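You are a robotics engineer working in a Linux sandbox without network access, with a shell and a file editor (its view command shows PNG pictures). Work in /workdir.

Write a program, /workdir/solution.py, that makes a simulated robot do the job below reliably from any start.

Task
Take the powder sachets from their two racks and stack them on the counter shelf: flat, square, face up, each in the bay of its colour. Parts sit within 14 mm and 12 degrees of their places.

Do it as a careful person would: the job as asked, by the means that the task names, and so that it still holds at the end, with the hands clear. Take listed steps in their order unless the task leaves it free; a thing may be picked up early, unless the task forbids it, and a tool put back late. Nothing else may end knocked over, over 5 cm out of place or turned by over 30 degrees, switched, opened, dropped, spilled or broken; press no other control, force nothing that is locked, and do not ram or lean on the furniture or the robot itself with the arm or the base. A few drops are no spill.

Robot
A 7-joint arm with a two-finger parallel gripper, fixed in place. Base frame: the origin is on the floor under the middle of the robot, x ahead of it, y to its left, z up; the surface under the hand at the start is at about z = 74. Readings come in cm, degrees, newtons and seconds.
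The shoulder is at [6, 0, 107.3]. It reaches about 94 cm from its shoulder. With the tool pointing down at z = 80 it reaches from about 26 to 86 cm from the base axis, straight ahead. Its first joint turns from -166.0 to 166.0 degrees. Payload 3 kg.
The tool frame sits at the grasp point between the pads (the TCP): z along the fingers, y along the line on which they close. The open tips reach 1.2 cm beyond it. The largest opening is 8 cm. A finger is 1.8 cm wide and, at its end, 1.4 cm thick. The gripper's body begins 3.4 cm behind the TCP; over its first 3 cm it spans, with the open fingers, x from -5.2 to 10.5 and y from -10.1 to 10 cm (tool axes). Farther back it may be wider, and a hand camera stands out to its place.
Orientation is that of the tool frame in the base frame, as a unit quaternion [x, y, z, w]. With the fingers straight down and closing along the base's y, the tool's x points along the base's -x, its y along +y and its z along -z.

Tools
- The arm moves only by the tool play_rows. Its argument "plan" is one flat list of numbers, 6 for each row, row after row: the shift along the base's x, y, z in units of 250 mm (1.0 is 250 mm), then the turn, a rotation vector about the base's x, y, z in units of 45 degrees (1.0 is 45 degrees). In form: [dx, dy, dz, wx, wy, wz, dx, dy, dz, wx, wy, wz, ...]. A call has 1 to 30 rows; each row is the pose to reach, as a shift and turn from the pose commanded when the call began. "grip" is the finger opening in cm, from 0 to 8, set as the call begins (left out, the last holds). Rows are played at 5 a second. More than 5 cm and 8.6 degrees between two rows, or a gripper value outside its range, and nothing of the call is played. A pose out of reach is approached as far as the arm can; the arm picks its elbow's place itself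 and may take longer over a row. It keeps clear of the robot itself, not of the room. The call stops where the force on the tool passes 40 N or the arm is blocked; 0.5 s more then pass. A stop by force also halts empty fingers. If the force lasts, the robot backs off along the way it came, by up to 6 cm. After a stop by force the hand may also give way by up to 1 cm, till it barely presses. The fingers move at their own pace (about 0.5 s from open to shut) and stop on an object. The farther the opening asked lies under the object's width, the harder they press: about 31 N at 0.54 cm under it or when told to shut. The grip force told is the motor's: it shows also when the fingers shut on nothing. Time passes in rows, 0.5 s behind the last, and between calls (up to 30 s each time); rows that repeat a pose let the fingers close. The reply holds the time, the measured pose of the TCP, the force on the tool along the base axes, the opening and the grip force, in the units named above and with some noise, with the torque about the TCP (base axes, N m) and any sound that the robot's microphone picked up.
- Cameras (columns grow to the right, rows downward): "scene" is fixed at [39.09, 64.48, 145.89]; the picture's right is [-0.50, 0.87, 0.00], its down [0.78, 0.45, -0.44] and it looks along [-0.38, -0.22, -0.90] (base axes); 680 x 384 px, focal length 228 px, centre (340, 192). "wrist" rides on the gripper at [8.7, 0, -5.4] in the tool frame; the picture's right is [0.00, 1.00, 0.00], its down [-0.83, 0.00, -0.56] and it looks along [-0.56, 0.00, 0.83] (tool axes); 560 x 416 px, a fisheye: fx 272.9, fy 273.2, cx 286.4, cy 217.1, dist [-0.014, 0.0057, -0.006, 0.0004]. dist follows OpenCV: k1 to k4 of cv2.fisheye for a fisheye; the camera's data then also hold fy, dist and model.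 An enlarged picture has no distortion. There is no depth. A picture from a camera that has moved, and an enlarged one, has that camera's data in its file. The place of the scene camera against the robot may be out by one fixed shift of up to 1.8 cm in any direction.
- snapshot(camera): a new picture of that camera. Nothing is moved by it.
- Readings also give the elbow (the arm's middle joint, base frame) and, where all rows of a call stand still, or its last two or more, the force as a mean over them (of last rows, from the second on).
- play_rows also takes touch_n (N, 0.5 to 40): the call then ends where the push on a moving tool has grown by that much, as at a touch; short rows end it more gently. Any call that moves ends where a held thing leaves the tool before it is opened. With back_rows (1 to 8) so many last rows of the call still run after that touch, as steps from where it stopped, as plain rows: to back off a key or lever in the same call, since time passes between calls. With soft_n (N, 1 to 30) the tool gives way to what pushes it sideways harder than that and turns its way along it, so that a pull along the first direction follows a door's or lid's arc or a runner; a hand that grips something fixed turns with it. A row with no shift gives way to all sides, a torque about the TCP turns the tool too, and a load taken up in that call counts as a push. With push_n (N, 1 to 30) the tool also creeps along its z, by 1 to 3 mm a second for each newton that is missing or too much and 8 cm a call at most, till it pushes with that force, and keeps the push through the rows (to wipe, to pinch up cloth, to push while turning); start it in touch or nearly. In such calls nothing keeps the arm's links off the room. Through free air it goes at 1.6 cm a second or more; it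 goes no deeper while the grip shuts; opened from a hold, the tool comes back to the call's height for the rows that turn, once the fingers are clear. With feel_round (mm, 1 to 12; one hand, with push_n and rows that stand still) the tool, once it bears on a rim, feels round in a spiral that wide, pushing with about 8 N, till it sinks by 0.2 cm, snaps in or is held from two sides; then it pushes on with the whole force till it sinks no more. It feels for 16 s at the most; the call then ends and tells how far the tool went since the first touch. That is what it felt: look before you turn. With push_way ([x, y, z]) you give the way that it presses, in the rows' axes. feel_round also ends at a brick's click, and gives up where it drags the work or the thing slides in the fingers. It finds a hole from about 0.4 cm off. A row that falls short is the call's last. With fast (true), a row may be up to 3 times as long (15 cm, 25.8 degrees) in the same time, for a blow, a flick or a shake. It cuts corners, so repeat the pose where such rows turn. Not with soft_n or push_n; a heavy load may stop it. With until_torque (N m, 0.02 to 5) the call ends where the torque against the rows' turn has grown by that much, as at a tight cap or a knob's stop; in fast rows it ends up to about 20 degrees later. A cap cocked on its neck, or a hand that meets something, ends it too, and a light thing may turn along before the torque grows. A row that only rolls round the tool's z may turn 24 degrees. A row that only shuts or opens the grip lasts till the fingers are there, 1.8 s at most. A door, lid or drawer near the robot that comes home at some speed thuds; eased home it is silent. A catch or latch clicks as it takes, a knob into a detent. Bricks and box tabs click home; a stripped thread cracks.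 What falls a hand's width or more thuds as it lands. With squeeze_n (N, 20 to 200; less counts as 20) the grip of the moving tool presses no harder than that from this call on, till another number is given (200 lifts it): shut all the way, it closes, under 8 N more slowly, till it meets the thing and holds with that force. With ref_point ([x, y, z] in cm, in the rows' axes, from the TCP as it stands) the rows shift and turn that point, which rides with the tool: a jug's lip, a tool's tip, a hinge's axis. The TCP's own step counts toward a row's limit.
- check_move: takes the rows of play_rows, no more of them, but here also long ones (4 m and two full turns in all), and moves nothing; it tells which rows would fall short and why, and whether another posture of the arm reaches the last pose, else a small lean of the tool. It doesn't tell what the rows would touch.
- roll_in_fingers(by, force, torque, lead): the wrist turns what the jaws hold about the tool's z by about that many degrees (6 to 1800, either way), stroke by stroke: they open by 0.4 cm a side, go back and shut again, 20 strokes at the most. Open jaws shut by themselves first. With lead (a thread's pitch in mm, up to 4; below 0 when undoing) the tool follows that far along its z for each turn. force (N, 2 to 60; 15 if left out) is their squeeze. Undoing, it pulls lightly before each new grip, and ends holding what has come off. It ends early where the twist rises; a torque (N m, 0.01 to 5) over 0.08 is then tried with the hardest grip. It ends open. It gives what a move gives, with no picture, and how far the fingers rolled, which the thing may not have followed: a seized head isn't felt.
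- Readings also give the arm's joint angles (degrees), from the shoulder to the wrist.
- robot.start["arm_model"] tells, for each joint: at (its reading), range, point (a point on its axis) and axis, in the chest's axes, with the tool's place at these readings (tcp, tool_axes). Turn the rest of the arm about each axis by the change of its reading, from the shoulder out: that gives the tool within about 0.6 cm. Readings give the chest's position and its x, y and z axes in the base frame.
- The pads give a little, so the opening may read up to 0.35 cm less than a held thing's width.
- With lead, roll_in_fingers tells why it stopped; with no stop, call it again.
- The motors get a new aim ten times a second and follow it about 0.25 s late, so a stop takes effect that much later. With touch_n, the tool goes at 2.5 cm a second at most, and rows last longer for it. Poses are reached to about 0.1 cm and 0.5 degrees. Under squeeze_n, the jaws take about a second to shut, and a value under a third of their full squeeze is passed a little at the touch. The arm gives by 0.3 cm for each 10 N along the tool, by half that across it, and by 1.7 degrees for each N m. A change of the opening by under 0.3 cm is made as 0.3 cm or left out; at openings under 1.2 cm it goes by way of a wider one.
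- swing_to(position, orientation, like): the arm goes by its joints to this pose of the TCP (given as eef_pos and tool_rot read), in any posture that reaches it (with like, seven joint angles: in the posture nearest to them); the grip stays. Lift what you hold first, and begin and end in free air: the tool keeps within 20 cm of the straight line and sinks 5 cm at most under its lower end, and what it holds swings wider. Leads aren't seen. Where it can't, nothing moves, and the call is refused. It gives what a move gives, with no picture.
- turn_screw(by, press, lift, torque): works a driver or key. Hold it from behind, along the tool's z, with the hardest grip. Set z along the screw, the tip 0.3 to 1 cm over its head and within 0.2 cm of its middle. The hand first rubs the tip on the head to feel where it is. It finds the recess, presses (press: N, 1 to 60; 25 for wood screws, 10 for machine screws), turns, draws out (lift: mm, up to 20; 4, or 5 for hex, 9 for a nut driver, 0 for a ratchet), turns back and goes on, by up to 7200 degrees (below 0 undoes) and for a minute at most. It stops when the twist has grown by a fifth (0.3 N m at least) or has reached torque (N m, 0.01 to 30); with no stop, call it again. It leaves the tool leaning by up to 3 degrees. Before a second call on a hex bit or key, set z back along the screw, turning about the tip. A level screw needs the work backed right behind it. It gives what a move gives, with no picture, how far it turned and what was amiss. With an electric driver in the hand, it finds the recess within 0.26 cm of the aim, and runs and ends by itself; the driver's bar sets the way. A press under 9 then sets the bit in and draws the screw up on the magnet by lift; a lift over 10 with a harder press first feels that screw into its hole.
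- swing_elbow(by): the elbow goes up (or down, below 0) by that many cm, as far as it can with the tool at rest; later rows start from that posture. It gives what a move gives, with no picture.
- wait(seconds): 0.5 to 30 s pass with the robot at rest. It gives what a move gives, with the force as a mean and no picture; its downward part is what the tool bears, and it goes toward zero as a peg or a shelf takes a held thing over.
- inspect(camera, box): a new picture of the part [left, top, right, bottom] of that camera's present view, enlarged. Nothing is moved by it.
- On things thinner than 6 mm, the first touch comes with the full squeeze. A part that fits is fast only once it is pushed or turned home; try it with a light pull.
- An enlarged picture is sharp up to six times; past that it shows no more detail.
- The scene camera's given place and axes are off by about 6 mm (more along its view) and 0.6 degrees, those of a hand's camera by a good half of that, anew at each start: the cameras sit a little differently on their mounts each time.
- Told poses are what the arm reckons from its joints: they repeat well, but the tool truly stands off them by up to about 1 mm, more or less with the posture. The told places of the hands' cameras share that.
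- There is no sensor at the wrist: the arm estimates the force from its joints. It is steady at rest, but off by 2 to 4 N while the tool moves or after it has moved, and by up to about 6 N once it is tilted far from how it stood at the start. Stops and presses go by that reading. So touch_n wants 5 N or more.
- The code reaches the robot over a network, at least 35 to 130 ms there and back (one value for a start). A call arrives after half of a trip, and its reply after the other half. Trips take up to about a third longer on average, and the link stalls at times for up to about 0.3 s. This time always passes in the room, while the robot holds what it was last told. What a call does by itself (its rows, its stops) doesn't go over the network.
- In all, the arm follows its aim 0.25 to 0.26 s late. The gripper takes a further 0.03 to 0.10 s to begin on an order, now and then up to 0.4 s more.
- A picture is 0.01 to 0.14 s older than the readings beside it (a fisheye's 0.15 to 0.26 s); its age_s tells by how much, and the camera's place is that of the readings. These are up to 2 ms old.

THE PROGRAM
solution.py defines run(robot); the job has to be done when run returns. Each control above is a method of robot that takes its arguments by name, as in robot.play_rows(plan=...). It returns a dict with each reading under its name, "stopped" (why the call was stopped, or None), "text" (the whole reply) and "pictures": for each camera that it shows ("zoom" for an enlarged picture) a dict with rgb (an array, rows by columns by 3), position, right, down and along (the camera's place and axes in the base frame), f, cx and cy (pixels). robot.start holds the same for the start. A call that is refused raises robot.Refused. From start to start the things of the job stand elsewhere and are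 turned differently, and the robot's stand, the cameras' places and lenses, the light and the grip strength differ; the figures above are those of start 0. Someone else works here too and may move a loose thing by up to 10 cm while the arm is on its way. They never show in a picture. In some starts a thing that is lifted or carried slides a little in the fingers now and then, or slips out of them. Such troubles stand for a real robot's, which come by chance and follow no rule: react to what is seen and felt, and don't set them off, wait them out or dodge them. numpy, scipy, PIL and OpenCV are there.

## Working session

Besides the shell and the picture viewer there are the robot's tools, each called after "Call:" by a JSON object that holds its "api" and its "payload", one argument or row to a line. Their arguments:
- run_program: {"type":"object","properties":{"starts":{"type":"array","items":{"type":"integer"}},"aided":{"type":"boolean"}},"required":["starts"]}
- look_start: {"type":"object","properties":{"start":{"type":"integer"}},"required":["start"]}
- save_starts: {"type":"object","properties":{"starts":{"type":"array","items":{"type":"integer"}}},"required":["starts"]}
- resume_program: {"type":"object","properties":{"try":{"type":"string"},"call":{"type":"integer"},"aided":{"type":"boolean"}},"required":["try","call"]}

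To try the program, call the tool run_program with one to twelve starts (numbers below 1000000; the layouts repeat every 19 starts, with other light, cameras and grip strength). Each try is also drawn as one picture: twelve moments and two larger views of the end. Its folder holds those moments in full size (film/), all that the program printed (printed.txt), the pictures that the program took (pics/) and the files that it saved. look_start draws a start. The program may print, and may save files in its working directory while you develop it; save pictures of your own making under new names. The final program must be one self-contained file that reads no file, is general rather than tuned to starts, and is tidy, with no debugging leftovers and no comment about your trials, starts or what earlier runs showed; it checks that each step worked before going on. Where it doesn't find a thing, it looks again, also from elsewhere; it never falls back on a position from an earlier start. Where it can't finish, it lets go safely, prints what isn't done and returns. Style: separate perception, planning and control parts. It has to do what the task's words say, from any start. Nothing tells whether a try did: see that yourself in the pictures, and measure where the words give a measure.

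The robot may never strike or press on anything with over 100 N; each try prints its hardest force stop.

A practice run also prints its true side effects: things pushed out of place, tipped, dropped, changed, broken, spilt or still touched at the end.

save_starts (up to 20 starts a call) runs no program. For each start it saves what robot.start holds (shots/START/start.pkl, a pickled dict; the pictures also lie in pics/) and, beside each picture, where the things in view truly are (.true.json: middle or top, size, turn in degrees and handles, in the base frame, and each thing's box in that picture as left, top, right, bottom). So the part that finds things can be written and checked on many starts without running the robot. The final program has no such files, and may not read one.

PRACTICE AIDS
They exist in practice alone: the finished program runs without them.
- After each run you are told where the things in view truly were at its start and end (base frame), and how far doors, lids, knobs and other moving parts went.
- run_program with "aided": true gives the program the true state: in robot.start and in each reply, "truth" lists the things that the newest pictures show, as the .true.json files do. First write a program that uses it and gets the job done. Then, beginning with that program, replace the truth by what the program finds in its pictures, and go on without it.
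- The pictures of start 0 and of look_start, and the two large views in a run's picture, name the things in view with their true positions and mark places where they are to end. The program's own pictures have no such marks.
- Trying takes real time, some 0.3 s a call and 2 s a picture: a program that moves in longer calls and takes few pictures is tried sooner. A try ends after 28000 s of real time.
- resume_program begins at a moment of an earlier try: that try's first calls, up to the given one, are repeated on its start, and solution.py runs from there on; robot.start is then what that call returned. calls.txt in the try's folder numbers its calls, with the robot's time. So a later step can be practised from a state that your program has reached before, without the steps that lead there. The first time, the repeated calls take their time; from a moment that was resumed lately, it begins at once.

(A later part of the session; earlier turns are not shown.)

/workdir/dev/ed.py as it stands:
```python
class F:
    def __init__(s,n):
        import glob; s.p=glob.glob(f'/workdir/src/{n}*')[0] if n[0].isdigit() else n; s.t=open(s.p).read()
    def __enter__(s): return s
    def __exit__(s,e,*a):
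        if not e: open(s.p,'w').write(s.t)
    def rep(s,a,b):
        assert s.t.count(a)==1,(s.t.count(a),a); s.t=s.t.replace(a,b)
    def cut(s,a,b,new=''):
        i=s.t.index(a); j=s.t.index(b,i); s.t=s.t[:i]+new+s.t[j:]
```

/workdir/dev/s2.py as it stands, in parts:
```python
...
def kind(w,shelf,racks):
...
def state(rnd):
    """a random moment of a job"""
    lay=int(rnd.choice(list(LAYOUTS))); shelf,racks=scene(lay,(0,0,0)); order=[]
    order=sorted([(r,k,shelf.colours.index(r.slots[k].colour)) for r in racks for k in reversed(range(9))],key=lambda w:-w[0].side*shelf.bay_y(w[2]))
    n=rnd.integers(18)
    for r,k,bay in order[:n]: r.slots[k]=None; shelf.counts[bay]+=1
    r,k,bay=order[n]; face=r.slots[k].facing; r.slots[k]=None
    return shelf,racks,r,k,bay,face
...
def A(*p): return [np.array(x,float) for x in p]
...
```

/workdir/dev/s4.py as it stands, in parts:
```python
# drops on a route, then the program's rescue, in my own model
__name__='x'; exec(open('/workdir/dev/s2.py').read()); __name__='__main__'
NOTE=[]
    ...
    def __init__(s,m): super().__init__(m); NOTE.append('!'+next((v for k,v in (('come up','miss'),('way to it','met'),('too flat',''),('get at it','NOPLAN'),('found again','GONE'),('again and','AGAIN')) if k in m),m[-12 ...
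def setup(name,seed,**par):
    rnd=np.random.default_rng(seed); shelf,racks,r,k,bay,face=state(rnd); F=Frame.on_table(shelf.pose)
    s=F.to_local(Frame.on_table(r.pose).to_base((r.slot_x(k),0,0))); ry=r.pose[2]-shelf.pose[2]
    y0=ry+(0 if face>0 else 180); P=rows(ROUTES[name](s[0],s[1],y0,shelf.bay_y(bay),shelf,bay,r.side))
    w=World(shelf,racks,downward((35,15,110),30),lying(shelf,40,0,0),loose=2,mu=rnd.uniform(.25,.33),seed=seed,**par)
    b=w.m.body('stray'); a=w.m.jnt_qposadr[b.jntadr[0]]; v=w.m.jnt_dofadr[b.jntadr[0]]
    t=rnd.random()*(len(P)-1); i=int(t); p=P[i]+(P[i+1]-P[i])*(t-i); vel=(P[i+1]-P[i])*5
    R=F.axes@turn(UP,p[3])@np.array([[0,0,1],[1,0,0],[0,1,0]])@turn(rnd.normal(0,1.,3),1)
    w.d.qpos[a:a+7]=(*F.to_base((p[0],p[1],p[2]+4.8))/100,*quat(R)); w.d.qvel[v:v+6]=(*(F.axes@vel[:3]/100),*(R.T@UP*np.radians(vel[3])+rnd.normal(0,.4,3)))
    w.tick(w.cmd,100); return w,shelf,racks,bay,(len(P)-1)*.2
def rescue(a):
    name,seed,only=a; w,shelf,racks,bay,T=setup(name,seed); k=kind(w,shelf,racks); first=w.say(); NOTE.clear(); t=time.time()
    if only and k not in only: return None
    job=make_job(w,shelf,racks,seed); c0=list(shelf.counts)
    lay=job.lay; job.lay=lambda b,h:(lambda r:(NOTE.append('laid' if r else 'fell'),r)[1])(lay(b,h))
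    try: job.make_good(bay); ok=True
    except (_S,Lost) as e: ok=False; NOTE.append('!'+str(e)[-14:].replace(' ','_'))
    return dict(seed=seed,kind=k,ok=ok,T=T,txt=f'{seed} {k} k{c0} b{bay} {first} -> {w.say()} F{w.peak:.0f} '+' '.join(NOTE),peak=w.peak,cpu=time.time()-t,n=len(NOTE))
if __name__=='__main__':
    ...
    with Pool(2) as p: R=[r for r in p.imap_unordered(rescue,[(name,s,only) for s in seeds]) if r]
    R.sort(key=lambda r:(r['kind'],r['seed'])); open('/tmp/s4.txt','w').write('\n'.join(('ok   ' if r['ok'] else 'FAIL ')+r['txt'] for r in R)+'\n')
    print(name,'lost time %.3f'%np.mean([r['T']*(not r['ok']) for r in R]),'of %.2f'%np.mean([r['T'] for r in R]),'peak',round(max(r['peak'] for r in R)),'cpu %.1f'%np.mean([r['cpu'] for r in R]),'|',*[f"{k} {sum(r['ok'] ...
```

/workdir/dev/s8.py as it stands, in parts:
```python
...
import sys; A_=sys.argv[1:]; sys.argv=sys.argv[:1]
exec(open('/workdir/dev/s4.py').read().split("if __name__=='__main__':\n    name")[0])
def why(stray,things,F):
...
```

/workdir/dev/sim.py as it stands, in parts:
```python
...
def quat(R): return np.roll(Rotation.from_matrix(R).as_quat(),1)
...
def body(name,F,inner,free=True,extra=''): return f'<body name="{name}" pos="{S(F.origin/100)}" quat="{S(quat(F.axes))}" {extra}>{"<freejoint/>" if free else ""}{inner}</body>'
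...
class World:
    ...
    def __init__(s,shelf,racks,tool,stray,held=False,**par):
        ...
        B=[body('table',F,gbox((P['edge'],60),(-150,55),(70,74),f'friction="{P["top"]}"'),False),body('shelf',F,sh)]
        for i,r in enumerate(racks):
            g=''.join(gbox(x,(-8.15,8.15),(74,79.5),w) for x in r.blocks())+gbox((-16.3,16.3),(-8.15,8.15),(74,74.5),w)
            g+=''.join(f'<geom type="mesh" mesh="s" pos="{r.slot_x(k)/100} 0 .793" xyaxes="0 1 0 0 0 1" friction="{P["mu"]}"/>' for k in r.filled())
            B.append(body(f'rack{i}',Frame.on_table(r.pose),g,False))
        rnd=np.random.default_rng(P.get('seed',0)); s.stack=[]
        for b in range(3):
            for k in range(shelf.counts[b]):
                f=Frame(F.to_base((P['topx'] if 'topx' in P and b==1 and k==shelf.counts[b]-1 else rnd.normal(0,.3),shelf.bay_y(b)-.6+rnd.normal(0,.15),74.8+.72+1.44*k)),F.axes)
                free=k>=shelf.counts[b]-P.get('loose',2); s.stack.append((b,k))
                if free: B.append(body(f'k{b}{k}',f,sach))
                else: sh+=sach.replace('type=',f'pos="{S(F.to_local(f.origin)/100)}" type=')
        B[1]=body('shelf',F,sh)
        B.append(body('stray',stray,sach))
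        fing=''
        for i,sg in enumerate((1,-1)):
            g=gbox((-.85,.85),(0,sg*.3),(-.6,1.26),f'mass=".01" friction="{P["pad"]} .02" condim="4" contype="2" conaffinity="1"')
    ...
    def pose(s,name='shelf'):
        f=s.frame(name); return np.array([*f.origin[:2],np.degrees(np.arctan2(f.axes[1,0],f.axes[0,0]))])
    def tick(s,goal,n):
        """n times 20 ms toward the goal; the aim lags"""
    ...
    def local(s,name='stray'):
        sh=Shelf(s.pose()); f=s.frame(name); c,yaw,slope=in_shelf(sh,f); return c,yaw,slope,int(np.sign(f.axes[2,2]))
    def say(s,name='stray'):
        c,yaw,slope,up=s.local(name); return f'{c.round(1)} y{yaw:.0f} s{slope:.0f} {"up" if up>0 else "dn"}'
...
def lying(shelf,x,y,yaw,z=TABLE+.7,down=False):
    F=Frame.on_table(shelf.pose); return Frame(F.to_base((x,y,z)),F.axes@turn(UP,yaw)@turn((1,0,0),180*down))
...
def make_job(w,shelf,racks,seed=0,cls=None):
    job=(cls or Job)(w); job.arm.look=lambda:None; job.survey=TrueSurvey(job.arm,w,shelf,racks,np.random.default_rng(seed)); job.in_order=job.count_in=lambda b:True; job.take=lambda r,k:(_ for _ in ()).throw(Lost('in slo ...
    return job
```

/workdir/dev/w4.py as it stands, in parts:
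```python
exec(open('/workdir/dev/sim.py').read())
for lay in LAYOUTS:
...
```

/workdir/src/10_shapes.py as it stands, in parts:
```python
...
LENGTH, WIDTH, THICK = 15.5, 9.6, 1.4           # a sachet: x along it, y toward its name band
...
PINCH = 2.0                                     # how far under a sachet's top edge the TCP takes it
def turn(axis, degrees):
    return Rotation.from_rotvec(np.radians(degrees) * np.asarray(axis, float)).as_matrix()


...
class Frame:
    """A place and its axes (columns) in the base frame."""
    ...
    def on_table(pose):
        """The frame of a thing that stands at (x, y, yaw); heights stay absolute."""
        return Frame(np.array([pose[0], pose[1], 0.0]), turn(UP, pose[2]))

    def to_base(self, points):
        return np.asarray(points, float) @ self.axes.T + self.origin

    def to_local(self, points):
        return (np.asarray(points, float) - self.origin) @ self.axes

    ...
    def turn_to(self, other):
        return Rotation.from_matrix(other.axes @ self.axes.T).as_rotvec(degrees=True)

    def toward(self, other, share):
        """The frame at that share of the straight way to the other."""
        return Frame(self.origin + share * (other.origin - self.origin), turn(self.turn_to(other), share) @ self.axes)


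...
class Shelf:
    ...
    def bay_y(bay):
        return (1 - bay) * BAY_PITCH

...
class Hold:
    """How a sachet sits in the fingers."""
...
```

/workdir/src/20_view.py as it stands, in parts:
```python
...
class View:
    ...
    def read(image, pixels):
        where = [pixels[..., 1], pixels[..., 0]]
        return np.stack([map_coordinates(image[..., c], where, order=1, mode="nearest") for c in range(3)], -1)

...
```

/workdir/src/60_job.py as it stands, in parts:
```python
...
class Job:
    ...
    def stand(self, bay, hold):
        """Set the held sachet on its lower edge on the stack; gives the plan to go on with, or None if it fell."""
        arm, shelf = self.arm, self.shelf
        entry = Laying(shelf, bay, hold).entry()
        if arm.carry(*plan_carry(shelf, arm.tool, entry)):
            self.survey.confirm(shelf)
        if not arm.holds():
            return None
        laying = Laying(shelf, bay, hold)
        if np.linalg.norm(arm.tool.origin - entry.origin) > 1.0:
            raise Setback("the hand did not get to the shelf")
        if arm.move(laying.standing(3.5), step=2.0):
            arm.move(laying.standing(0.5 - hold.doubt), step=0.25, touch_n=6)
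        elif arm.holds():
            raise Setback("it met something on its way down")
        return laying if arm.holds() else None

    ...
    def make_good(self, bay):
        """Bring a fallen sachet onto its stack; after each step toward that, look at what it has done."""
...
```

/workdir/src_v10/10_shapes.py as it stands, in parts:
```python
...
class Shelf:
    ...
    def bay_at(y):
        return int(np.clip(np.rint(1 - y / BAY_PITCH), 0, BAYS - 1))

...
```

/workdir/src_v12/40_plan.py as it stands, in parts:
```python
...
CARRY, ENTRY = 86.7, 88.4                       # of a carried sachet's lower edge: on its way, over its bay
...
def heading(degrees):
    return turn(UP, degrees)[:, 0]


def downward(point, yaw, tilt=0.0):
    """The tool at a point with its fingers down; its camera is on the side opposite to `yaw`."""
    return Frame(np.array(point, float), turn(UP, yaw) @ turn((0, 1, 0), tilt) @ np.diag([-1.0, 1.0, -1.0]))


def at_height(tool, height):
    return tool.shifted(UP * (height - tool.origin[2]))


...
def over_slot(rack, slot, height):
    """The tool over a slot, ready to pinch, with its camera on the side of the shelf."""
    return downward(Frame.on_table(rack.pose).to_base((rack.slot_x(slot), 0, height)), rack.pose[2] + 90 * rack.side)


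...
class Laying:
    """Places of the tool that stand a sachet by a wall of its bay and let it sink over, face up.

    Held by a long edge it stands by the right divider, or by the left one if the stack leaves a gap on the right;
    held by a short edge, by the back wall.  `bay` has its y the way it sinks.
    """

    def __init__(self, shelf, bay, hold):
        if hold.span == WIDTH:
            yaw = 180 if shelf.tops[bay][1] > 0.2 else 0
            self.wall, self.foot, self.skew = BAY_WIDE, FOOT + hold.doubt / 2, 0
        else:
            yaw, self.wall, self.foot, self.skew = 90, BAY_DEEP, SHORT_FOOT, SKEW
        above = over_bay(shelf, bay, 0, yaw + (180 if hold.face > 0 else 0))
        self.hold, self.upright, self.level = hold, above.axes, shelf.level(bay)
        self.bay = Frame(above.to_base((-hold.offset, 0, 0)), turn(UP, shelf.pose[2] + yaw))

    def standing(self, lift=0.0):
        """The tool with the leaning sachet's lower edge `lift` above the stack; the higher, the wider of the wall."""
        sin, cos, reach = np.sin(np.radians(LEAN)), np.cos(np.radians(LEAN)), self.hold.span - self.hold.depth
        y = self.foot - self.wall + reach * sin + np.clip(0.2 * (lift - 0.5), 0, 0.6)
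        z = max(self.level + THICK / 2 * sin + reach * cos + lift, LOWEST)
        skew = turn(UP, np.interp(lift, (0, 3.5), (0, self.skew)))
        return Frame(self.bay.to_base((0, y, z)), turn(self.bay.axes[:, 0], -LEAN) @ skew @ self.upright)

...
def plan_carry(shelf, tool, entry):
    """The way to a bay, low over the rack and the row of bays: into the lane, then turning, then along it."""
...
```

```bash
cd /workdir; cat > /tmp/e.py <<'EOF'
exec(open('dev/ed.py').read())
with F('40') as f:
    f.rep('''    Held by a long edge it stands by the right divider, or by the left one if the stack leaves a gap on the right;
    held by a short edge, by the back wall.  `bay` has its y the way it sinks.
    """

    def __init__(self, shelf, bay, hold):
        if hold.span == WIDTH:
            yaw = 180 if shelf.tops[bay][1] > 0.2 else 0
''','''    Held by a long edge it stands by the divider where the stack leaves no gap, and in an empty bay by the one on
    the `side` that it comes from, so that its back leads; held by a short edge, by the back wall.
    `bay` has its y the way it sinks.
    """

    def __init__(self, shelf, bay, hold, side):
        if hold.span == WIDTH:
            yaw = 180 if (shelf.tops[bay][1] if shelf.counts[bay] else side) > 0 else 0
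''')
with F('60') as f:
    f.rep('''        entry = Laying(shelf, bay, hold).entry()
''','''        side = Frame.on_table(shelf.pose).to_local(arm.tool.origin)[1] - shelf.bay_y(bay)
        entry = Laying(shelf, bay, hold, side).entry()
''')
    f.rep("laying = Laying(shelf, bay, hold)\n","laying = Laying(shelf, bay, hold, side)\n")
with F('dev/sim.py') as f:
    f.rep("shelf.bay_y(b)-.6+rnd.normal(0,.15)","shelf.bay_y(b)+(shelf.tops[b][1] or -.6)+rnd.normal(0,.15)")
EOF
python3 /tmp/e.py
cat > dev/s11.py <<'EOF'
# drops on the program's own way, then its rescue, in my own model
__name__='x'; exec(open('/workdir/dev/s4.py').read().split('def setup')[0]); __name__='__main__'
MIRROR=int(os.environ.get('MIRROR',1))
def way(shelf,r,k,bay,face):
    tool=at_height(over_slot(r,k,0),CARRY+WIDTH-PINCH); row=heading(r.pose[2])
    hold=Hold(np.sign(face*row@tool.axes[:,1])); lay=Laying(shelf,bay,hold,r.side*MIRROR-.1)
    first,turned,*on=plan_carry(shelf,tool,lay.entry()); P=[tool]
    def go(goals,step,spin):
        for g in goals:
            a=P[-1]; n=int(max(np.linalg.norm(g.origin-a.origin)/step,np.linalg.norm(a.turn_to(g))/spin))+1; P.extend(a.toward(g,(j+1)/n) for j in range(n))
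    go([first,first.toward(turned,.5),turned,*on],5,20); P+=[P[-1]]*5; go([lay.standing(3.5)],2,8)
    return P,hold
def setup(seed,early=False,**par):
    rnd=np.random.default_rng(seed)
    while True:
        shelf,racks,r,k,bay,face=state(rnd)
        if not early or shelf.counts[bay]<2: break
    shelf.tops=[np.array([0,y if MIRROR else -.6,0]) for y in (.6,.6,-.6)]
    P,hold=way(shelf,r,k,bay,face)
    w=World(shelf,racks,downward((35,15,110),30),lying(shelf,40,0,0),loose=2,mu=rnd.uniform(.25,.33),seed=seed,**par)
    b=w.m.body('stray'); a=w.m.jnt_qposadr[b.jntadr[0]]; v=w.m.jnt_dofadr[b.jntadr[0]]
    t=rnd.random()*(len(P)-1); i=int(t); T=P[i].toward(P[i+1],t-i); A,B=P[max(i-1,0)],P[min(i+2,len(P)-1)]
    c=lambda f:f.to_base((0,0,WIDTH/2-PINCH+2)); vel=(c(B)-c(A))*5/3+20*T.axes[:,2]; om=np.radians(A.turn_to(B))*5/3
    z=hold.face*T.axes[:,1]; y=-T.axes[:,2]; R=np.c_[np.cross(y,z),y,z]@turn(rnd.normal(0,1.,3),1)
    w.d.qpos[a:a+7]=(*c(T)/100,*quat(R)); w.d.qvel[v:v+6]=(*vel/100,*(R.T@om+rnd.normal(0,.6,3)))
    w.tick(w.cmd,100); return w,shelf,racks,bay,(len(P)-1)*.2,Frame.on_table(shelf.pose).to_local(T.origin)
def rescue(a):
    seed,early,only=a; w,shelf,racks,bay,T,at=setup(seed,early); k=kind(w,shelf,racks); first=w.say(); NOTE.clear(); t=time.time()
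    c,_,_,up=w.local()
    if k=='bayflat': k='home' if up>0 and shelf.bay_at(c[1])==bay else f'flat{min(shelf.counts[shelf.bay_at(c[1])],2)}'
    if 18.3<abs(c[1])<27 and k in ('steep','tilted','counter','behind','onlip') and abs(c[0])<13: k='gap'
    out=dict(seed=seed,kind=k,ok=True,T=T,txt=f'{seed} {k} k{shelf.counts} b{bay} at{at.round(0)} {first}',peak=0,cpu=0)
    if k=='home' or only and k not in only: return out
    job=make_job(w,shelf,racks,seed)
    lay=job.lay; job.lay=lambda b,h:(lambda r:(NOTE.append('laid' if r else 'fell'),r)[1])(lay(b,h)); job.check_stacks=lambda:0
    try: job.make_good(bay); ok=True
    except (_S,Lost) as e: ok=False; NOTE.append('!'+str(e)[-14:].replace(' ','_'))
    return dict(out,ok=ok,txt=out['txt']+f' -> {w.say()} F{w.peak:.0f} '+' '.join(NOTE),peak=w.peak,cpu=time.time()-t)
if __name__=='__main__':
    seeds=eval(sys.argv[1]); early=int(sys.argv[2]); only=sys.argv[3].split(',') if len(sys.argv)>3 else None
    with Pool(2) as p: R=list(p.imap_unordered(rescue,[(s,early,only) for s in seeds]))
    R.sort(key=lambda r:(r['kind'],r['seed'])); open('/tmp/s4.txt','w').write('\n'.join(('ok   ' if r['ok'] else 'FAIL ')+r['txt'] for r in R)+'\n')
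    print('fails',sum(not r['ok'] for r in R),'of',len(R),'peak',round(max(r['peak'] for r in R)),'cpu %.1f'%np.mean([r['cpu'] for r in R]),'|',*[f"{k} {sum(r['ok'] for r in R if r['kind']==k)}/{n}" for k,n in sorted(Counter(r['kind'] for r in R).items())])
EOF
export OMP_NUM_THREADS=1 OPENBLAS_NUM_THREADS=1; time MIRROR=0 python3 dev/s11.py "range(400)" 1 none;  grep -E 'flat[01]' /tmp/s4.txt | cut -c6-90 | head -12; python3 dev/s11.py "range(400)" 1 none; grep -E 'flat[01]' /tmp/s4.txt | cut -c6-90 | head -20
```

```text
fails 0 of 400 peak 0 cpu 0.0 | behind 1/1 counter 14/14 flat0 3/3 flat1 17/17 flat2 8/8 gap 27/27 home 207/207 onlip 2/2 racktop 5/5 steep 102/102 tilted 14/14
5 flat0 k[0, 0, 0] b0 at[ 2. 11. 94.] [ 0.7 11.4 75.5] y1 s0 dn
87 flat0 k[3, 0, 0] b2 at[  1. -14.  95.] [ -0.1 -11.8  75.5] y3 s0 dn
340 flat0 k[0, 0, 0] b0 at[ 2. 10. 95.] [-0.4 12.5 75.5] y-3 s0 dn
8 flat1 k[3, 1, 3] b1 at[ 2.  8. 94.] [ 0.1 -0.  77. ] y-5 s0 dn
16 flat1 k[3, 1, 3] b1 at[ 2. 11. 94.] [ 0.5 -0.1 77. ] y-0 s0 dn
78 flat1 k[3, 1, 3] b1 at[ 2. -1. 94.] [ 0.  -0.3 77. ] y-4 s0 dn
105 flat1 k[1, 0, 0] b0 at[ 3. 12. 94.] [ 0.4 11.8 77. ] y-3 s0 dn
130 flat1 k[1, 0, 0] b0 at[ 2. 11. 94.] [-0. 12. 77.] y-2 s0 dn
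136 flat1 k[1, 0, 0] b0 at[ 2. 10. 95.] [-0.6 12.8 77. ] y-0 s0 dn
147 flat1 k[1, 0, 0] b0 at[ 3. 11. 94.] [ 0.1 11.8 77. ] y-1 s0 dn
179 flat1 k[3, 1, 3] b1 at[ 3.  2. 94.] [-0.6  0.3 77. ] y1 s0 dn
194 flat1 k[3, 0, 1] b2 at[  2. -14.  95.] [  0.7 -11.6  77. ] y-1 s0 dn
fails 0 of 400 peak 0 cpu 0.0 | counter 13/13 flat0 2/2 flat1 6/6 flat2 17/17 floor 2/2 gap 35/35 home 221/221 racktop 4/4 steep 96/96 tilted 4/4
87 flat0 k[3, 0, 0] b2 at[  1. -14.  95.] [ -0.2 -11.8  75.5] y4 s0 dn
240 flat0 k[0, 0, 0] b0 at[ 0. 14. 96.] [-0.6 12.4 75.5] y-1 s0 dn
4 flat1 k[1, 0, 0] b0 at[ 3. 12. 94.] [ 0.5 11.9 77. ] y-0 s0 dn
102 flat1 k[3, 0, 1] b2 at[  2. -14.  94.] [ -0.2 -11.9  77. ] y2 s0 dn
194 flat1 k[3, 0, 1] b2 at[  2. -14.  95.] [  0.6 -11.5  77. ] y-2 s0 dn
242 flat1 k[1, 0, 0] b0 at[ 2. 13. 94.] [ 0.1 11.8 77. ] y1 s0 dn
296 flat1 k[3, 0, 1] b2 at[  2. -14.  94.] [ -0.4 -11.6  77. ] y3 s0 dn
384 flat1 k[3, 0, 1] b2 at[  1. -14.  95.] [  0.8 -11.3  77. ] y0 s0 dn
real	0m18.242s
user	0m34.285s
sys	0m0.289s
```

```bash
cd /workdir; export OMP_NUM_THREADS=1 OPENBLAS_NUM_THREADS=1; time python3 dev/s11.py "range(1000,1300)" 0; cp /tmp/s4.txt /tmp/s11_a.txt; grep FAIL /tmp/s4.txt | cut -c6-190
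```

```text
Still running in the background as job /tmp/bash_jobs.1000/26d830544ab6 (pid 28953).
```

```bash
J=/tmp/bash_jobs.1000/26d830544ab6; ls $J; cat $J/rc $J/stdout $J/stderr; ps aux | grep s11 | head
```

```text
pid
stderr
stdout
waiter
agent    29788  0.0  0.0   4320  2676 ?        S    22:38   0:00 grep s11cat: /tmp/bash_jobs.1000/26d830544ab6/rc: No such file or directory
```

```bash
J=/tmp/bash_jobs.1000/26d830544ab6; cat $J/stdout $J/stderr | sed -E 's/ +/ /g'
```

```text
fails 41 of 300 peak 68 cpu 14.0 | counter 11/13 flat0 0/1 flat2 15/25 floor 0/3 gap 33/39 home 140/140 onlip 2/2 racktop 7/9 steep 37/51 tilted 14/17
1071 counter k[3, 0, 1] b2 at[ 2. -21. 94.] [-18. -19.5 74.7] y7 s0 up -> [ -3.4 -12. 77.1] y-5 s1 up F19 drag P62L1 laid !an't_get_at_it
1259 counter k[0, 0, 0] b0 at[ 2. 14. 94.] [-15.1 20.8 74.7] y36 s0 dn -> [-2.8 12.6 76.4] y-0 s9 up F23 drag P45L2 laid !an't_get_at_it
1019 flat0 k[3, 0, 0] b2 at[ 2. -14. 95.] [ -0.4 -11.6 75.5] y-1 s0 dn -> [ -0.4 -11.6 75.5] y-1 s0 dn F0 !an't_get_at_it
1006 flat2 k[3, 0, 3] b1 at[ 3. 18. 94.] [ 0.3 11.3 79.9] y-1 s0 up -> [-19.4 12.5 74.7] y3 s0 up F23 drag drag drag P62S1 !miss drag P62S1 !miss drag P62S1 !miss P55L2 !met P55L1 !me
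1036 flat2 k[3, 0, 2] b2 at[ 2. -13. 94.] [ -2.7 -11.7 78.4] y-8 s0 dn -> [ -6.5 -12.4 78.3] y2 s14 dn F8 drag drag !an't_get_at_it
1052 flat2 k[3, 0, 2] b2 at[ 3. -14. 94.] [ -2.1 -11.2 78.4] y0 s0 dn -> [ -4.1 -12.7 78.4] y2 s0 dn F37 drag P62S1 !miss drag drag P62S1 !miss drag drag P62S1 !miss drag P62S1 !mis
1056 flat2 k[4, 6, 6] b0 at[ 3. 1. 94.] [-0.3 12.6 81.3] y-5 s0 dn -> [-2.8 12.2 81.3] y-9 s0 dn F21 drag P62S1 !miss drag P45S1 !miss drag P45S1 !miss drag drag P45S1 !miss P45S1 !mis
1082 flat2 k[3, 6, 3] b2 at[ 2. 4. 94.] [ 0.3 -0.4 84.2] y-3 s0 dn -> [-19.3 -12.3 74.7] y-0 s0 up F23 drag P55L2 laid P30S0 fell drag drag drag drag P55S2 !met drag P55S2 laid drag !
1090 flat2 k[3, 6, 3] b2 at[ 2. 13. 94.] [-0.2 12.4 79.9] y-4 s0 dn -> [-5.3 12.5 79.8] y-1 s0 up F25 drag P55S2 !miss drag P45S2 !miss drag P55S1 !miss drag P55S2 !miss drag P55S1 !mis
1166 flat2 k[4, 6, 6] b0 at[ 3. 8. 94.] [ 0.1 11.5 81.3] y-1 s0 dn -> [16.4 2.1 74.7] y90 s0 up F68 drag P55S1 !miss drag P55S1 !miss P55S1 !its_way_down !to_the_shelf !its_way_down !
1173 flat2 k[3, 5, 3] b1 at[ 2. -12. 94.] [ -2.1 -12.3 79.8] y3 s0 dn -> [ -2.4 -12.9 79.9] y-0 s0 dn F14 drag drag P62S1 !miss drag drag P62S1 !miss P62S1 !miss drag drag drag drag
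1180 flat2 k[3, 4, 3] b1 at[ 2. -11. 94.] [ -1.7 -11.5 79.8] y-4 s0 dn -> [-15.7 -13.9 75.8] y2 s11 dn F22 drag P55S2 !miss !an't_get_at_it
1292 flat2 k[3, 6, 4] b2 at[ 2. -9. 94.] [ -0.3 -11.4 81.3] y1 s0 dn -> [-19. -14.5 74.7] y18 s0 dn F25 drag drag drag P45S2 !miss drag P62S1 !miss drag drag P62S1 !miss drag drag !t
1087 floor k[3, 2, 3] b1 at[ 2. 11. 94.] [-34.2 8.2 1.5] y-6 s8 dn -> [-34.2 8.2 1.5] y-6 s8 dn F0 !gone
1152 floor k[3, 0, 1] b2 at[ 3. -22. 94.] [-16.1 -11.3 0.7] y9 s0 dn -> [-16.1 -11.3 0.7] y9 s0 dn F0 !gone
1278 floor k[3, 4, 3] b1 at[ 3. -18. 94.] [-40.8 -18.9 0.7] y-16 s0 dn -> [-40.8 -18.9 0.7] y-16 s0 dn F0 !gone
1026 gap k[3, 0, 0] b2 at[ 2. -22. 94.] [ -0.6 -22.6 76.8] y1 s32 up -> [ -0.6 -22.6 76.8] y1 s32 up F0 !an't_get_at_it
1068 gap k[3, 6, 5] b2 at[ 3. 24. 94.] [10.1 22.1 77.1] y-9 s38 up -> [10.1 22.1 77.1] y-9 s38 up F0 !an't_get_at_it
1106 gap k[3, 6, 5] b2 at[ 2. 27. 94.] [ 0.1 22.6 77.2] y4 s39 dn -> [ 0.1 22.6 77.2] y4 s39 dn F0 !an't_get_at_it
1128 gap k[4, 6, 6] b0 at[ 3. -28. 94.] [ 2.7 -22.6 76.9] y2 s35 up -> [ 2.7 -22.6 76.9] y2 s35 up F0 !an't_get_at_it
1189 gap k[3, 6, 6] b0 at[ 5. -28. 94.] [ 4.1 -26.8 79.3] y-89 s87 dn -> [ 4.1 -26.8 79.3] y-89 s87 dn F0 !in_slot:_fine
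1221 gap k[3, 6, 5] b2 at[ 3. 28. 94.] [ 2.4 22.5 77.3] y4 s40 dn -> [ 2.4 22.5 77.3] y4 s40 dn F0 !an't_get_at_it
1094 racktop k[3, 6, 4] b2 at[ 3. 20. 94.] [-1.9 25.5 80.2] y-4 s0 dn -> [-1.9 25.5 80.2] y-4 s0 dn F0 !an't_get_at_it
1107 racktop k[3, 6, 4] b2 at[ 2. 25. 94.] [ 9.8 26.1 80.2] y86 s0 dn -> [ 9.8 26.1 80.2] y86 s0 dn F0 !an't_get_at_it
1020 steep k[3, 4, 3] b1 at[ 4. -30. 94.] [ 2.8 -28.8 79.3] y-85 s90 dn -> [ 2.8 -28.8 79.3] y-85 s90 dn F0 !in_slot:_fine
1034 steep k[5, 6, 6] b0 at[ -3. -34. 94.] [ -1.1 -33.7 79.3] y-87 s90 up -> [ -1.1 -33.7 79.3] y-87 s90 up F0 !in_slot:_fine
1046 steep k[1, 0, 0] b0 at[-0. 14. 96.] [-0.1 16.2 80.9] y-5 s75 dn -> [-0.3 12.2 77. ] y1 s0 dn F0 P0L1 !miss !an't_get_at_it
1066 steep k[3, 1, 3] b1 at[ 2. 29. 94.] [ 1.6 27.7 79.3] y-88 s90 dn -> [ 1.6 27.7 79.3] y-88 s90 dn F0 !in_slot:_fine
1070 steep k[3, 0, 1] b2 at[ 2. -27. 94.] [ 0.4 -28.7 79.3] y75 s90 up -> [ 0.4 -28.7 79.3] y75 s90 up F0 !in_slot:_fine
1083 steep k[3, 1, 3] b1 at[ 2. 27. 94.] [ 2.8 27.2 79.3] y-83 s90 dn -> [ 2.8 27.2 79.3] y-83 s90 dn F0 !in_slot:_fine
1202 steep k[0, 0, 0] b0 at[ 5. 31. 94.] [ 7.2 29.1 79.3] y76 s90 up -> [ 7.2 29.1 79.3] y76 s90 up F0 !in_slot:_fine
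1211 steep k[3, 2, 3] b1 at[ 1. 32. 94.] [ 1.8 32. 79.3] y80 s90 dn -> [ 1.8 32. 79.3] y80 s90 dn F0 !in_slot:_fine
1235 steep k[3, 0, 0] b2 at[ 3. -14. 94.] [ -1.4 -10.8 80.6] y33 s39 up -> [ -6. -11.9 76.7] y-1 s12 up F7 P37S1 fell !an't_get_at_it
1241 steep k[3, 6, 4] b2 at[10. 30. 94.] [ 9. 30. 79.3] y-89 s90 up -> [ 9. 30. 79.3] y-89 s90 up F0 !in_slot:_fine
1243 steep k[2, 0, 0] b0 at[-2. 33. 94.] [-1.6 32.9 79.3] y85 s90 dn -> [-1.6 32.9 79.3] y85 s90 dn F0 !in_slot:_fine
1250 steep k[3, 6, 3] b2 at[ 9. 34. 94.] [ 7.8 33.7 79.3] y-75 s90 dn -> [ 7.8 33.7 79.3] y-75 s90 dn F0 !in_slot:_fine
1252 steep k[0, 0, 0] b0 at[ 3. 17. 94.] [-1.8 10.9 80.5] y-28 s38 up -> [-1.8 10.9 80.5] y-28 s38 up F10 P55S2 !met !an't_get_at_it
1283 steep k[3, 4, 3] b1 at[ 5. -31. 94.] [ 3.5 -31.3 82.1] y-85 s36 dn -> [ 3.5 -31.3 82.1] y-85 s36 dn F0 !an't_get_at_it
1225 tilted k[3, 4, 3] b1 at[ 3. -17. 94.] [ 0.9 -10.9 83. ] y19 s27 dn -> [19. 5.1 74.7] y10 s0 up F20 P30S0 fell !an't_get_at_it
1227 tilted k[3, 2, 3] b1 at[ 3. 16. 94.] [-3.9 12.4 79.8] y-3 s0 dn -> [-5.1 11.1 79.8] y-0 s0 dn F19 P55S1 !miss drag P55S1 !miss drag P62S1 !miss P55S2 !miss drag P55S2 !miss P55S2 !
1270 tilted k[5, 6, 6] b0 at[ 2. 10. 94.] [ 2.3 14.7 84.7] y-0 s16 dn -> [-1. 24.7 80.2] y-3 s0 dn F26 P45L1 !miss drag drag !an't_get_at_it

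real	36m40.427s
user	69m15.929s
sys	0m1.677s
```

```bash
cd /workdir; for r in 056 064; do for d in runs/${r}_start*; do awk -v d=$d '/^DROP/{f=""; s=""; k=$0; sub(/ [0-9]+\/[0-9]+ .*/,"",k); on=1} on&&/^fit_stray/{if(f==""){f=$0; sub(/^fit_stray [0-9]+ [-0-9.]+ \[[^]]*\]/,"",f)}} on&&/^plan_drag \[/{s=s" drag"} on&&/SETBACK/{s=s" !"$(NF-1)"_"$NF} /^RESULT/{if(s!="")print substr(d,6), substr(k,6), f, s, $2; on=0}' $d/out.txt; done; done | sed -E 's/(\.[0-9])[0-9]+/\1/g; s/ +/ /g' | cut -c1-170; grep -h '^RESULT' runs/056_*/out.txt runs/064_*/out.txt | cut -c1-11 | sort | uniq -c
```

```text
056_start1 orange [3, 1, 1] [-18.5 -10.8 74.6] 25.2 3.0 up !at_it FAIL
056_start1 green [3, 6, 3] [-2.2 12.2 79.9 ] -4.7 2.3 down !come_up !come_up !come_up !come_up !found_again FAIL
056_start11 purple [6, 1, 1] [-0.8 12.5 84.0] -21.7 1.9 down !to_it !come_up ok
056_start11 green [6, 6, 4] [ -0.2 -11.8 81.2] -8.9 1.6 down !come_up !to_it !to_it !come_up !found_again FAIL
056_start14 green [6, 6, 2] [ 0.7 -53.7 81.6] -77.4 52.5 up !come_up !come_up !come_up !come_up !come_up !come_up !come_up !come_up !come_up !come_up !up_again FAIL
056_start3 orange [3, 1, 1] [ 13.1 -21.4 81.1] 6.4 52.4 down !to_it !at_it FAIL
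056_start3 purple [3, 1, 1] [-17.8 -4. 74.5] 16.6 2.5 down !at_it FAIL
056_start3 purple [3, 1, 1] [-17.8 -4. 74.5] 16.6 2.5 down !at_it FAIL
056_start5 orange [3, 1, 1] [ 1.2 54.2 76.4] -13.4 20.9 up !found_again FAIL
056_start5 purple [3, 2, 1] [28.2 -5.4 78.8] -87.5 31.8 down !found_again FAIL
056_start8 orange [4, 1, 1] [ 10.2 -22.7 82.4] -53.4 81.7 up !come_up !come_up !come_up !come_up !come_up ok
056_start8 purple [6, 2, 1] [-18.5 -0.5 74.5] 20.3 1.5 down !at_it FAIL
056_start8 green [6, 2, 2] [ -1.5 -56.9 83.4] -31.9 88.8 down !found_again FAIL
     11 RESULT FAIL
     13 RESULT ok
```

```bash
cd /workdir; for d in runs/05[7-9]* runs/06[0-8]*; do echo "$(basename $d) $(grep -c '^DROP' $d/out.txt) $(grep -h '^RESULT' $d/out.txt | cut -c8-9 | tr '\n' ' ') $(grep -E '^plan_drag \[|SETBACK|^plan_pinch Hold' $d/out.txt | awk '/^plan_drag/{printf "drag "; next} /SETBACK/{printf "!%s ", $NF}' | cut -c1-100)"; done; sed -n '/^DROP/,/^RESULT/p' runs/064_start12/out.txt | head -3 | cut -c1-200
```

```text
057_start8 0  !it 
058_start8 0  !it 
059_start8 0  
060_start1 0  
061_start11 0  !up !forward 
062_start11 0  
063_start3 0  drag drag 
064_start12 0  drag drag drag drag !it drag drag !up drag !up drag !up !failed !again !forward 
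064_start2 0  !it drag drag !up !met !up drag !up !failed drag drag drag !up drag drag drag !failed 
064_start5 0  !slot drag !slot drag !up drag !up drag !up !up !failed drag drag !up drag drag !up drag !failed !ag
064_start9 0  drag drag drag drag !it drag drag drag drag drag 
065_start12 0  !it 
066_start12 0  !it 
067_start12 0  !it 
068_start12 0  
```

```bash
cd /workdir; ls -t dev/*.py | head -12 | tr '\n' ' '; sed -n '/^# ---- development harness/,$p' runs/064_start5/solution.py | sed -n '/^def run(robot)/,$p' | tail -n +5 | head -50; for s in 12 2 5 9; do echo == $s; grep -E '^(PUT|TT|RES|DONE|CASE)|SETBACK|^fit_stray|^plan_drag \[' runs/064_start$s/out.txt | sed -E 's/^fit_stray [0-9]+ [-0-9.]+ \[[^]]*\]/fit/; s/(\.[0-9])[0-9]+/\1/g; s/ +/ /g' | awk '/^plan_drag/{printf " D"; next} /SETBACK/{printf " !%s", $NF; next} /^fit/{printf "\n%s", $0; next} {printf "\n%s", substr($0,1,60)}' | head -24 | cut -c1-90; done
```

```text
dev/s11.py dev/sim.py dev/lib.py dev/v12.py dev/harness.py dev/w4.py dev/w3.py dev/v11.py dev/s10.py dev/x6.py dev/s9.py dev/x5.py # takes the top sachet off again and lays it back, with variants of the lift
import itertools
RND = np.random.default_rng(1)
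def arc(p, stray, tool, deg, lean=0):
    n = stray.axes[:,2]*np.sign(stray.axes[2,2]); k = 0 if p.hold.span > 10 else 1; out = stray.axes[:,k]*np.sign(stray.axes[:,k]@(p.place.origin-stray.origin))
    ax = np.cross(out,n); piv = stray.origin-out*p.hold.span/2; edge = stray.origin+out*p.hold.span/2
    e = piv+turn(ax,deg)@(edge-piv); R = turn(ax,-lean)
    return Frame(e+R@(tool.origin-edge), R@tool.axes)
class Job(Job):
    variants = itertools.cycle(VARS) if 'VARS' in globals() else None
    def truths(s, cam='wrist'):
        o = s.arm.robot.r.snapshot(camera=cam); s.arm.robot.n += 1
        return [t for t in o.get('truth', []) if 'sachet' in t['name'] and 'rack' not in t['name']]
    def true_top(s, bay):
        s.arm.swing(over_bay(s.shelf, bay, 101.5)); F = Frame.on_table(s.shelf.pose)
        L = [t for t in s.truths() if abs(F.to_local(t['centre'])[1] - s.shelf.bay_y(bay)) < 3 and t['centre'][2] > s.shelf.level(bay) + .3 and min(t['tilt'], 180 - t['tilt']) < 3]
        if not L: return s.survey.seek(bay, s.arm.tool.origin)
        t = L[0]; return Frame(np.array(t['centre']) + RND.normal(0, .15, 3), turn(UP, t['yaw'] + 90) @ turn((1, 0, 0), t['tilt']))
    def take_up(s, stray, colour, tried):
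        s.stray = stray; return super().take_up(stray, colour, tried)
    def pinch_up(s, p):
        arm = s.arm; rise = np.degrees(np.arcsin(abs(p.place.axes[:,2]@s.stray.axes[:,2]))); kind, *v = s.var
        if not s.reach_down(p.place, p.opening):
            arm.move(backed_off(arm.tool), step=1.0); LOG('RES', s.var, 'met'); raise Setback('met')
        A = lambda *a, **k: arc(p, s.stray, p.place, *a, **k)
        if kind == 'A' or rise < 20: arm.grip(0, squeeze_n=20)
        else: arm.move(*[A(d, lean=v[1]*min(d,18)) for d in np.linspace(0, rise-18*v[1], 4)[1:]], step=v[0], grip=0, squeeze_n=20)
        hold = p.hold; high = ENTRY + hold.span - hold.depth + abs(hold.offset) / 2
        lifted = arm.rise(high, step=0.6) or arm.rise(high, step=0.6); arm.grip(0, squeeze_n=200)
        tag = (s.var, 'under', s.under, f'{rise:.0f}{"LS"[hold.span>10]}', 'd', hold.depth, 'o', round(hold.offset, 1), 'open', round(p.opening, 1))
        if not lifted or not arm.holds(): LOG('RES', *tag, 'MISS'); raise Setback('it did not come up')
        arm.move(upright(arm.tool), spin=6.0)
        t = max(s.truths(), key=lambda t: t['centre'][2]); l = arm.tool.to_local(t['centre'])
        LOG('RES', *tag, 'got', round(hold.span/2 - l[2], 1), 'x', round(l[0] - hold.offset, 1), 'gap', arm.gap)
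        return replace(hold, depth=min(hold.depth, np.interp(arm.gap, (0.3, 1.1, 1.15), (-1.2, 0.3, PINCH))))
    def cycle(s, bay):
        s.shelf.counts[bay] -= 1; s.var = next(VARIANTS); tried = []; s.under = s.shelf.counts[bay]
        for k in range(7):
            s.let_go()
            with suppress(Setback):
                if hold := s.take_up(s.true_top(bay), s.shelf.colours[bay], tried):
                    ok = s.lay(bay, hold) and s.count_in(bay); LOG('RES laid', ok, s.shelf.tops[bay])
                    if ok: return
        raise Lost('cycle failed')
    def transfer(s, rack, slot, bay):
        s.var = ('A',); s.under = -1; super().transfer(rack, slot, bay)
        if s.shelf.counts[bay] >= 3:
            try: s.cycle(bay)
            except Lost: s.closed.add(bay); raise
VARIANTS = itertools.cycle([('A',), ('C', 1.2, 0), ('C', .8, 1), ('C', 2.0, 0), ('C', 1.2, 1)])
== 12
 D
RES ('A',) under 2 55S d 1.2 o 0.0 open 7.4 got 0.4 x 0.3 ga
RES laid True [ 0.8 -0.1 0. ] D D D
fit [ -6.1 -12.6 78.1] 4.1 7.2 up !it D D
RES ('C', 0.8, 1) under 2 55S d 1.2 o 0.0 open 7.4 MISS !up D
RES ('C', 0.8, 1) under 2 55S d 1.2 o 1.8 open 7.4 MISS !up D
RES ('C', 0.8, 1) under 2 55S d 1.2 o -0.9 open 7.4 MISS !up !failed
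fit [-0.2 11.5 79.7] 0.1 0.7 up
fit [23.0 38.5 77.2 ] 83.5 14.1 down
fit [-0.0 8.2 79.6] 0.4 1.8 up
fit [29.2 8.9 75.0] -49.4 1.7 down
fit [-1.1 9.7 85.4] -15.2 76.0 down
fit [ -3.7 -38.3 85.3] -11.2 12.5 up !again !forward
== 2
 !it D D
RES ('C', 1.2, 0) under 2 62S d 1.2 o 0.0 open 8.0 MISS !up
RES ('C', 1.2, 0) met !met
RES ('C', 1.2, 0) under 2 62S d 1.2 o 3.6 open 8.0 MISS !up D
RES ('C', 1.2, 0) under 2 62S d 1.2 o -1.8 open 8.0 MISS !up !failed D D D
RES ('C', 0.8, 1) under 2 62L d 1.2 o -6.6 open 8.0 MISS !up D D
fit [-13.6 1.4 76.2] -2.7 14.1 up
fit [-13.7 1.3 76.1] -2.7 14.3 up D !failed
== 5
 !slot D
RES ('A',) under 2 55S d 1.2 o 0.0 open 7.4 got 1.0 x 0.4 ga
RES laid True [ 0.4 -0.2 -1.5 ] !slot D
RES ('C', 1.2, 0) under 2 62S d 1.2 o 1.8 open 7.0 MISS !up D
RES ('C', 1.2, 0) under 2 62S d 1.2 o 0.0 open 8.0 MISS !up D
RES ('C', 1.2, 0) under 2 62S d 1.2 o 1.8 open 8.0 MISS !up
RES ('C', 1.2, 0) under 2 62S d 1.2 o 1.8 open 8.0 MISS !up !failed D D
RES ('C', 0.8, 1) under 2 62S d 1.2 o 1.8 open 8.0 MISS !up D D
RES ('C', 0.8, 1) under 2 62S d 1.2 o 0.0 open 8.0 MISS !up D !failed
fit [ 0.6 -29.2 85.1] 78.7 32.5 up
fit [ 0.7 6.9 80.1] -0.0 82.6 down
fit [ 0.1 11.5 79.8] 0.4 2.4 up
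fit [-1.3 10.9 85.1] -18.0 78.5 up
fit [-16.0 -41. 83.3] -13.6 26.0 up !again
== 9
 D
RES ('A',) under 2 55S d 1.2 o 0.0 open 7.4 got 1.0 x 0.3 ga
RES laid True [ 0.3 0.2 -1.5 ] D D D
RES ('C', 1.2, 0) under 2 62S d 1.2 o 0.0 open 8.0 got 0.2 x
RES laid True [0.3 0.5 0. ] !it D
RES ('C', 2.0, 0) under 3 62S d 1.2 o -3.6 open 8.0 got 1.4 
RES laid True [ -0.1 0.7 178.5 ] D
RES ('C', 1.2, 1) under 4 55L d 1.2 o -6.6 open 7.4 got 4.5 
RES laid True [ 0.1 -0.4 1.5 ] D
RES ('A',) under 5 62S d 1.2 o 0.0 open 8.0 got 1.4 x -0.0 g
RES laid True [ 0.1 0.2 -1.5 ]
fit [ 0.4 17.2 80.3] 0.2 87.1 up
fit [ 0.4 17.2 80.3] 0.5 88.0 up
RES ('C', 1.2, 0) under 3 0L d 2.0 o 3.3 open 4.0 got -10.3 
RES laid True [-0.0 -0.7 1.5 ] D
RES ('C', 0.8, 1) under 4 45S d 1.2 o 3.6 open 6.4 got 1.2 x
RES laid True [ 0.2 0.8 -1.5 ] D
RES ('C', 2.0, 0) under 5 45S d 1.2 o -2.7 open 6.4 got 1.4 
RES laid True [ 0.3 -0.4 180. ]
```

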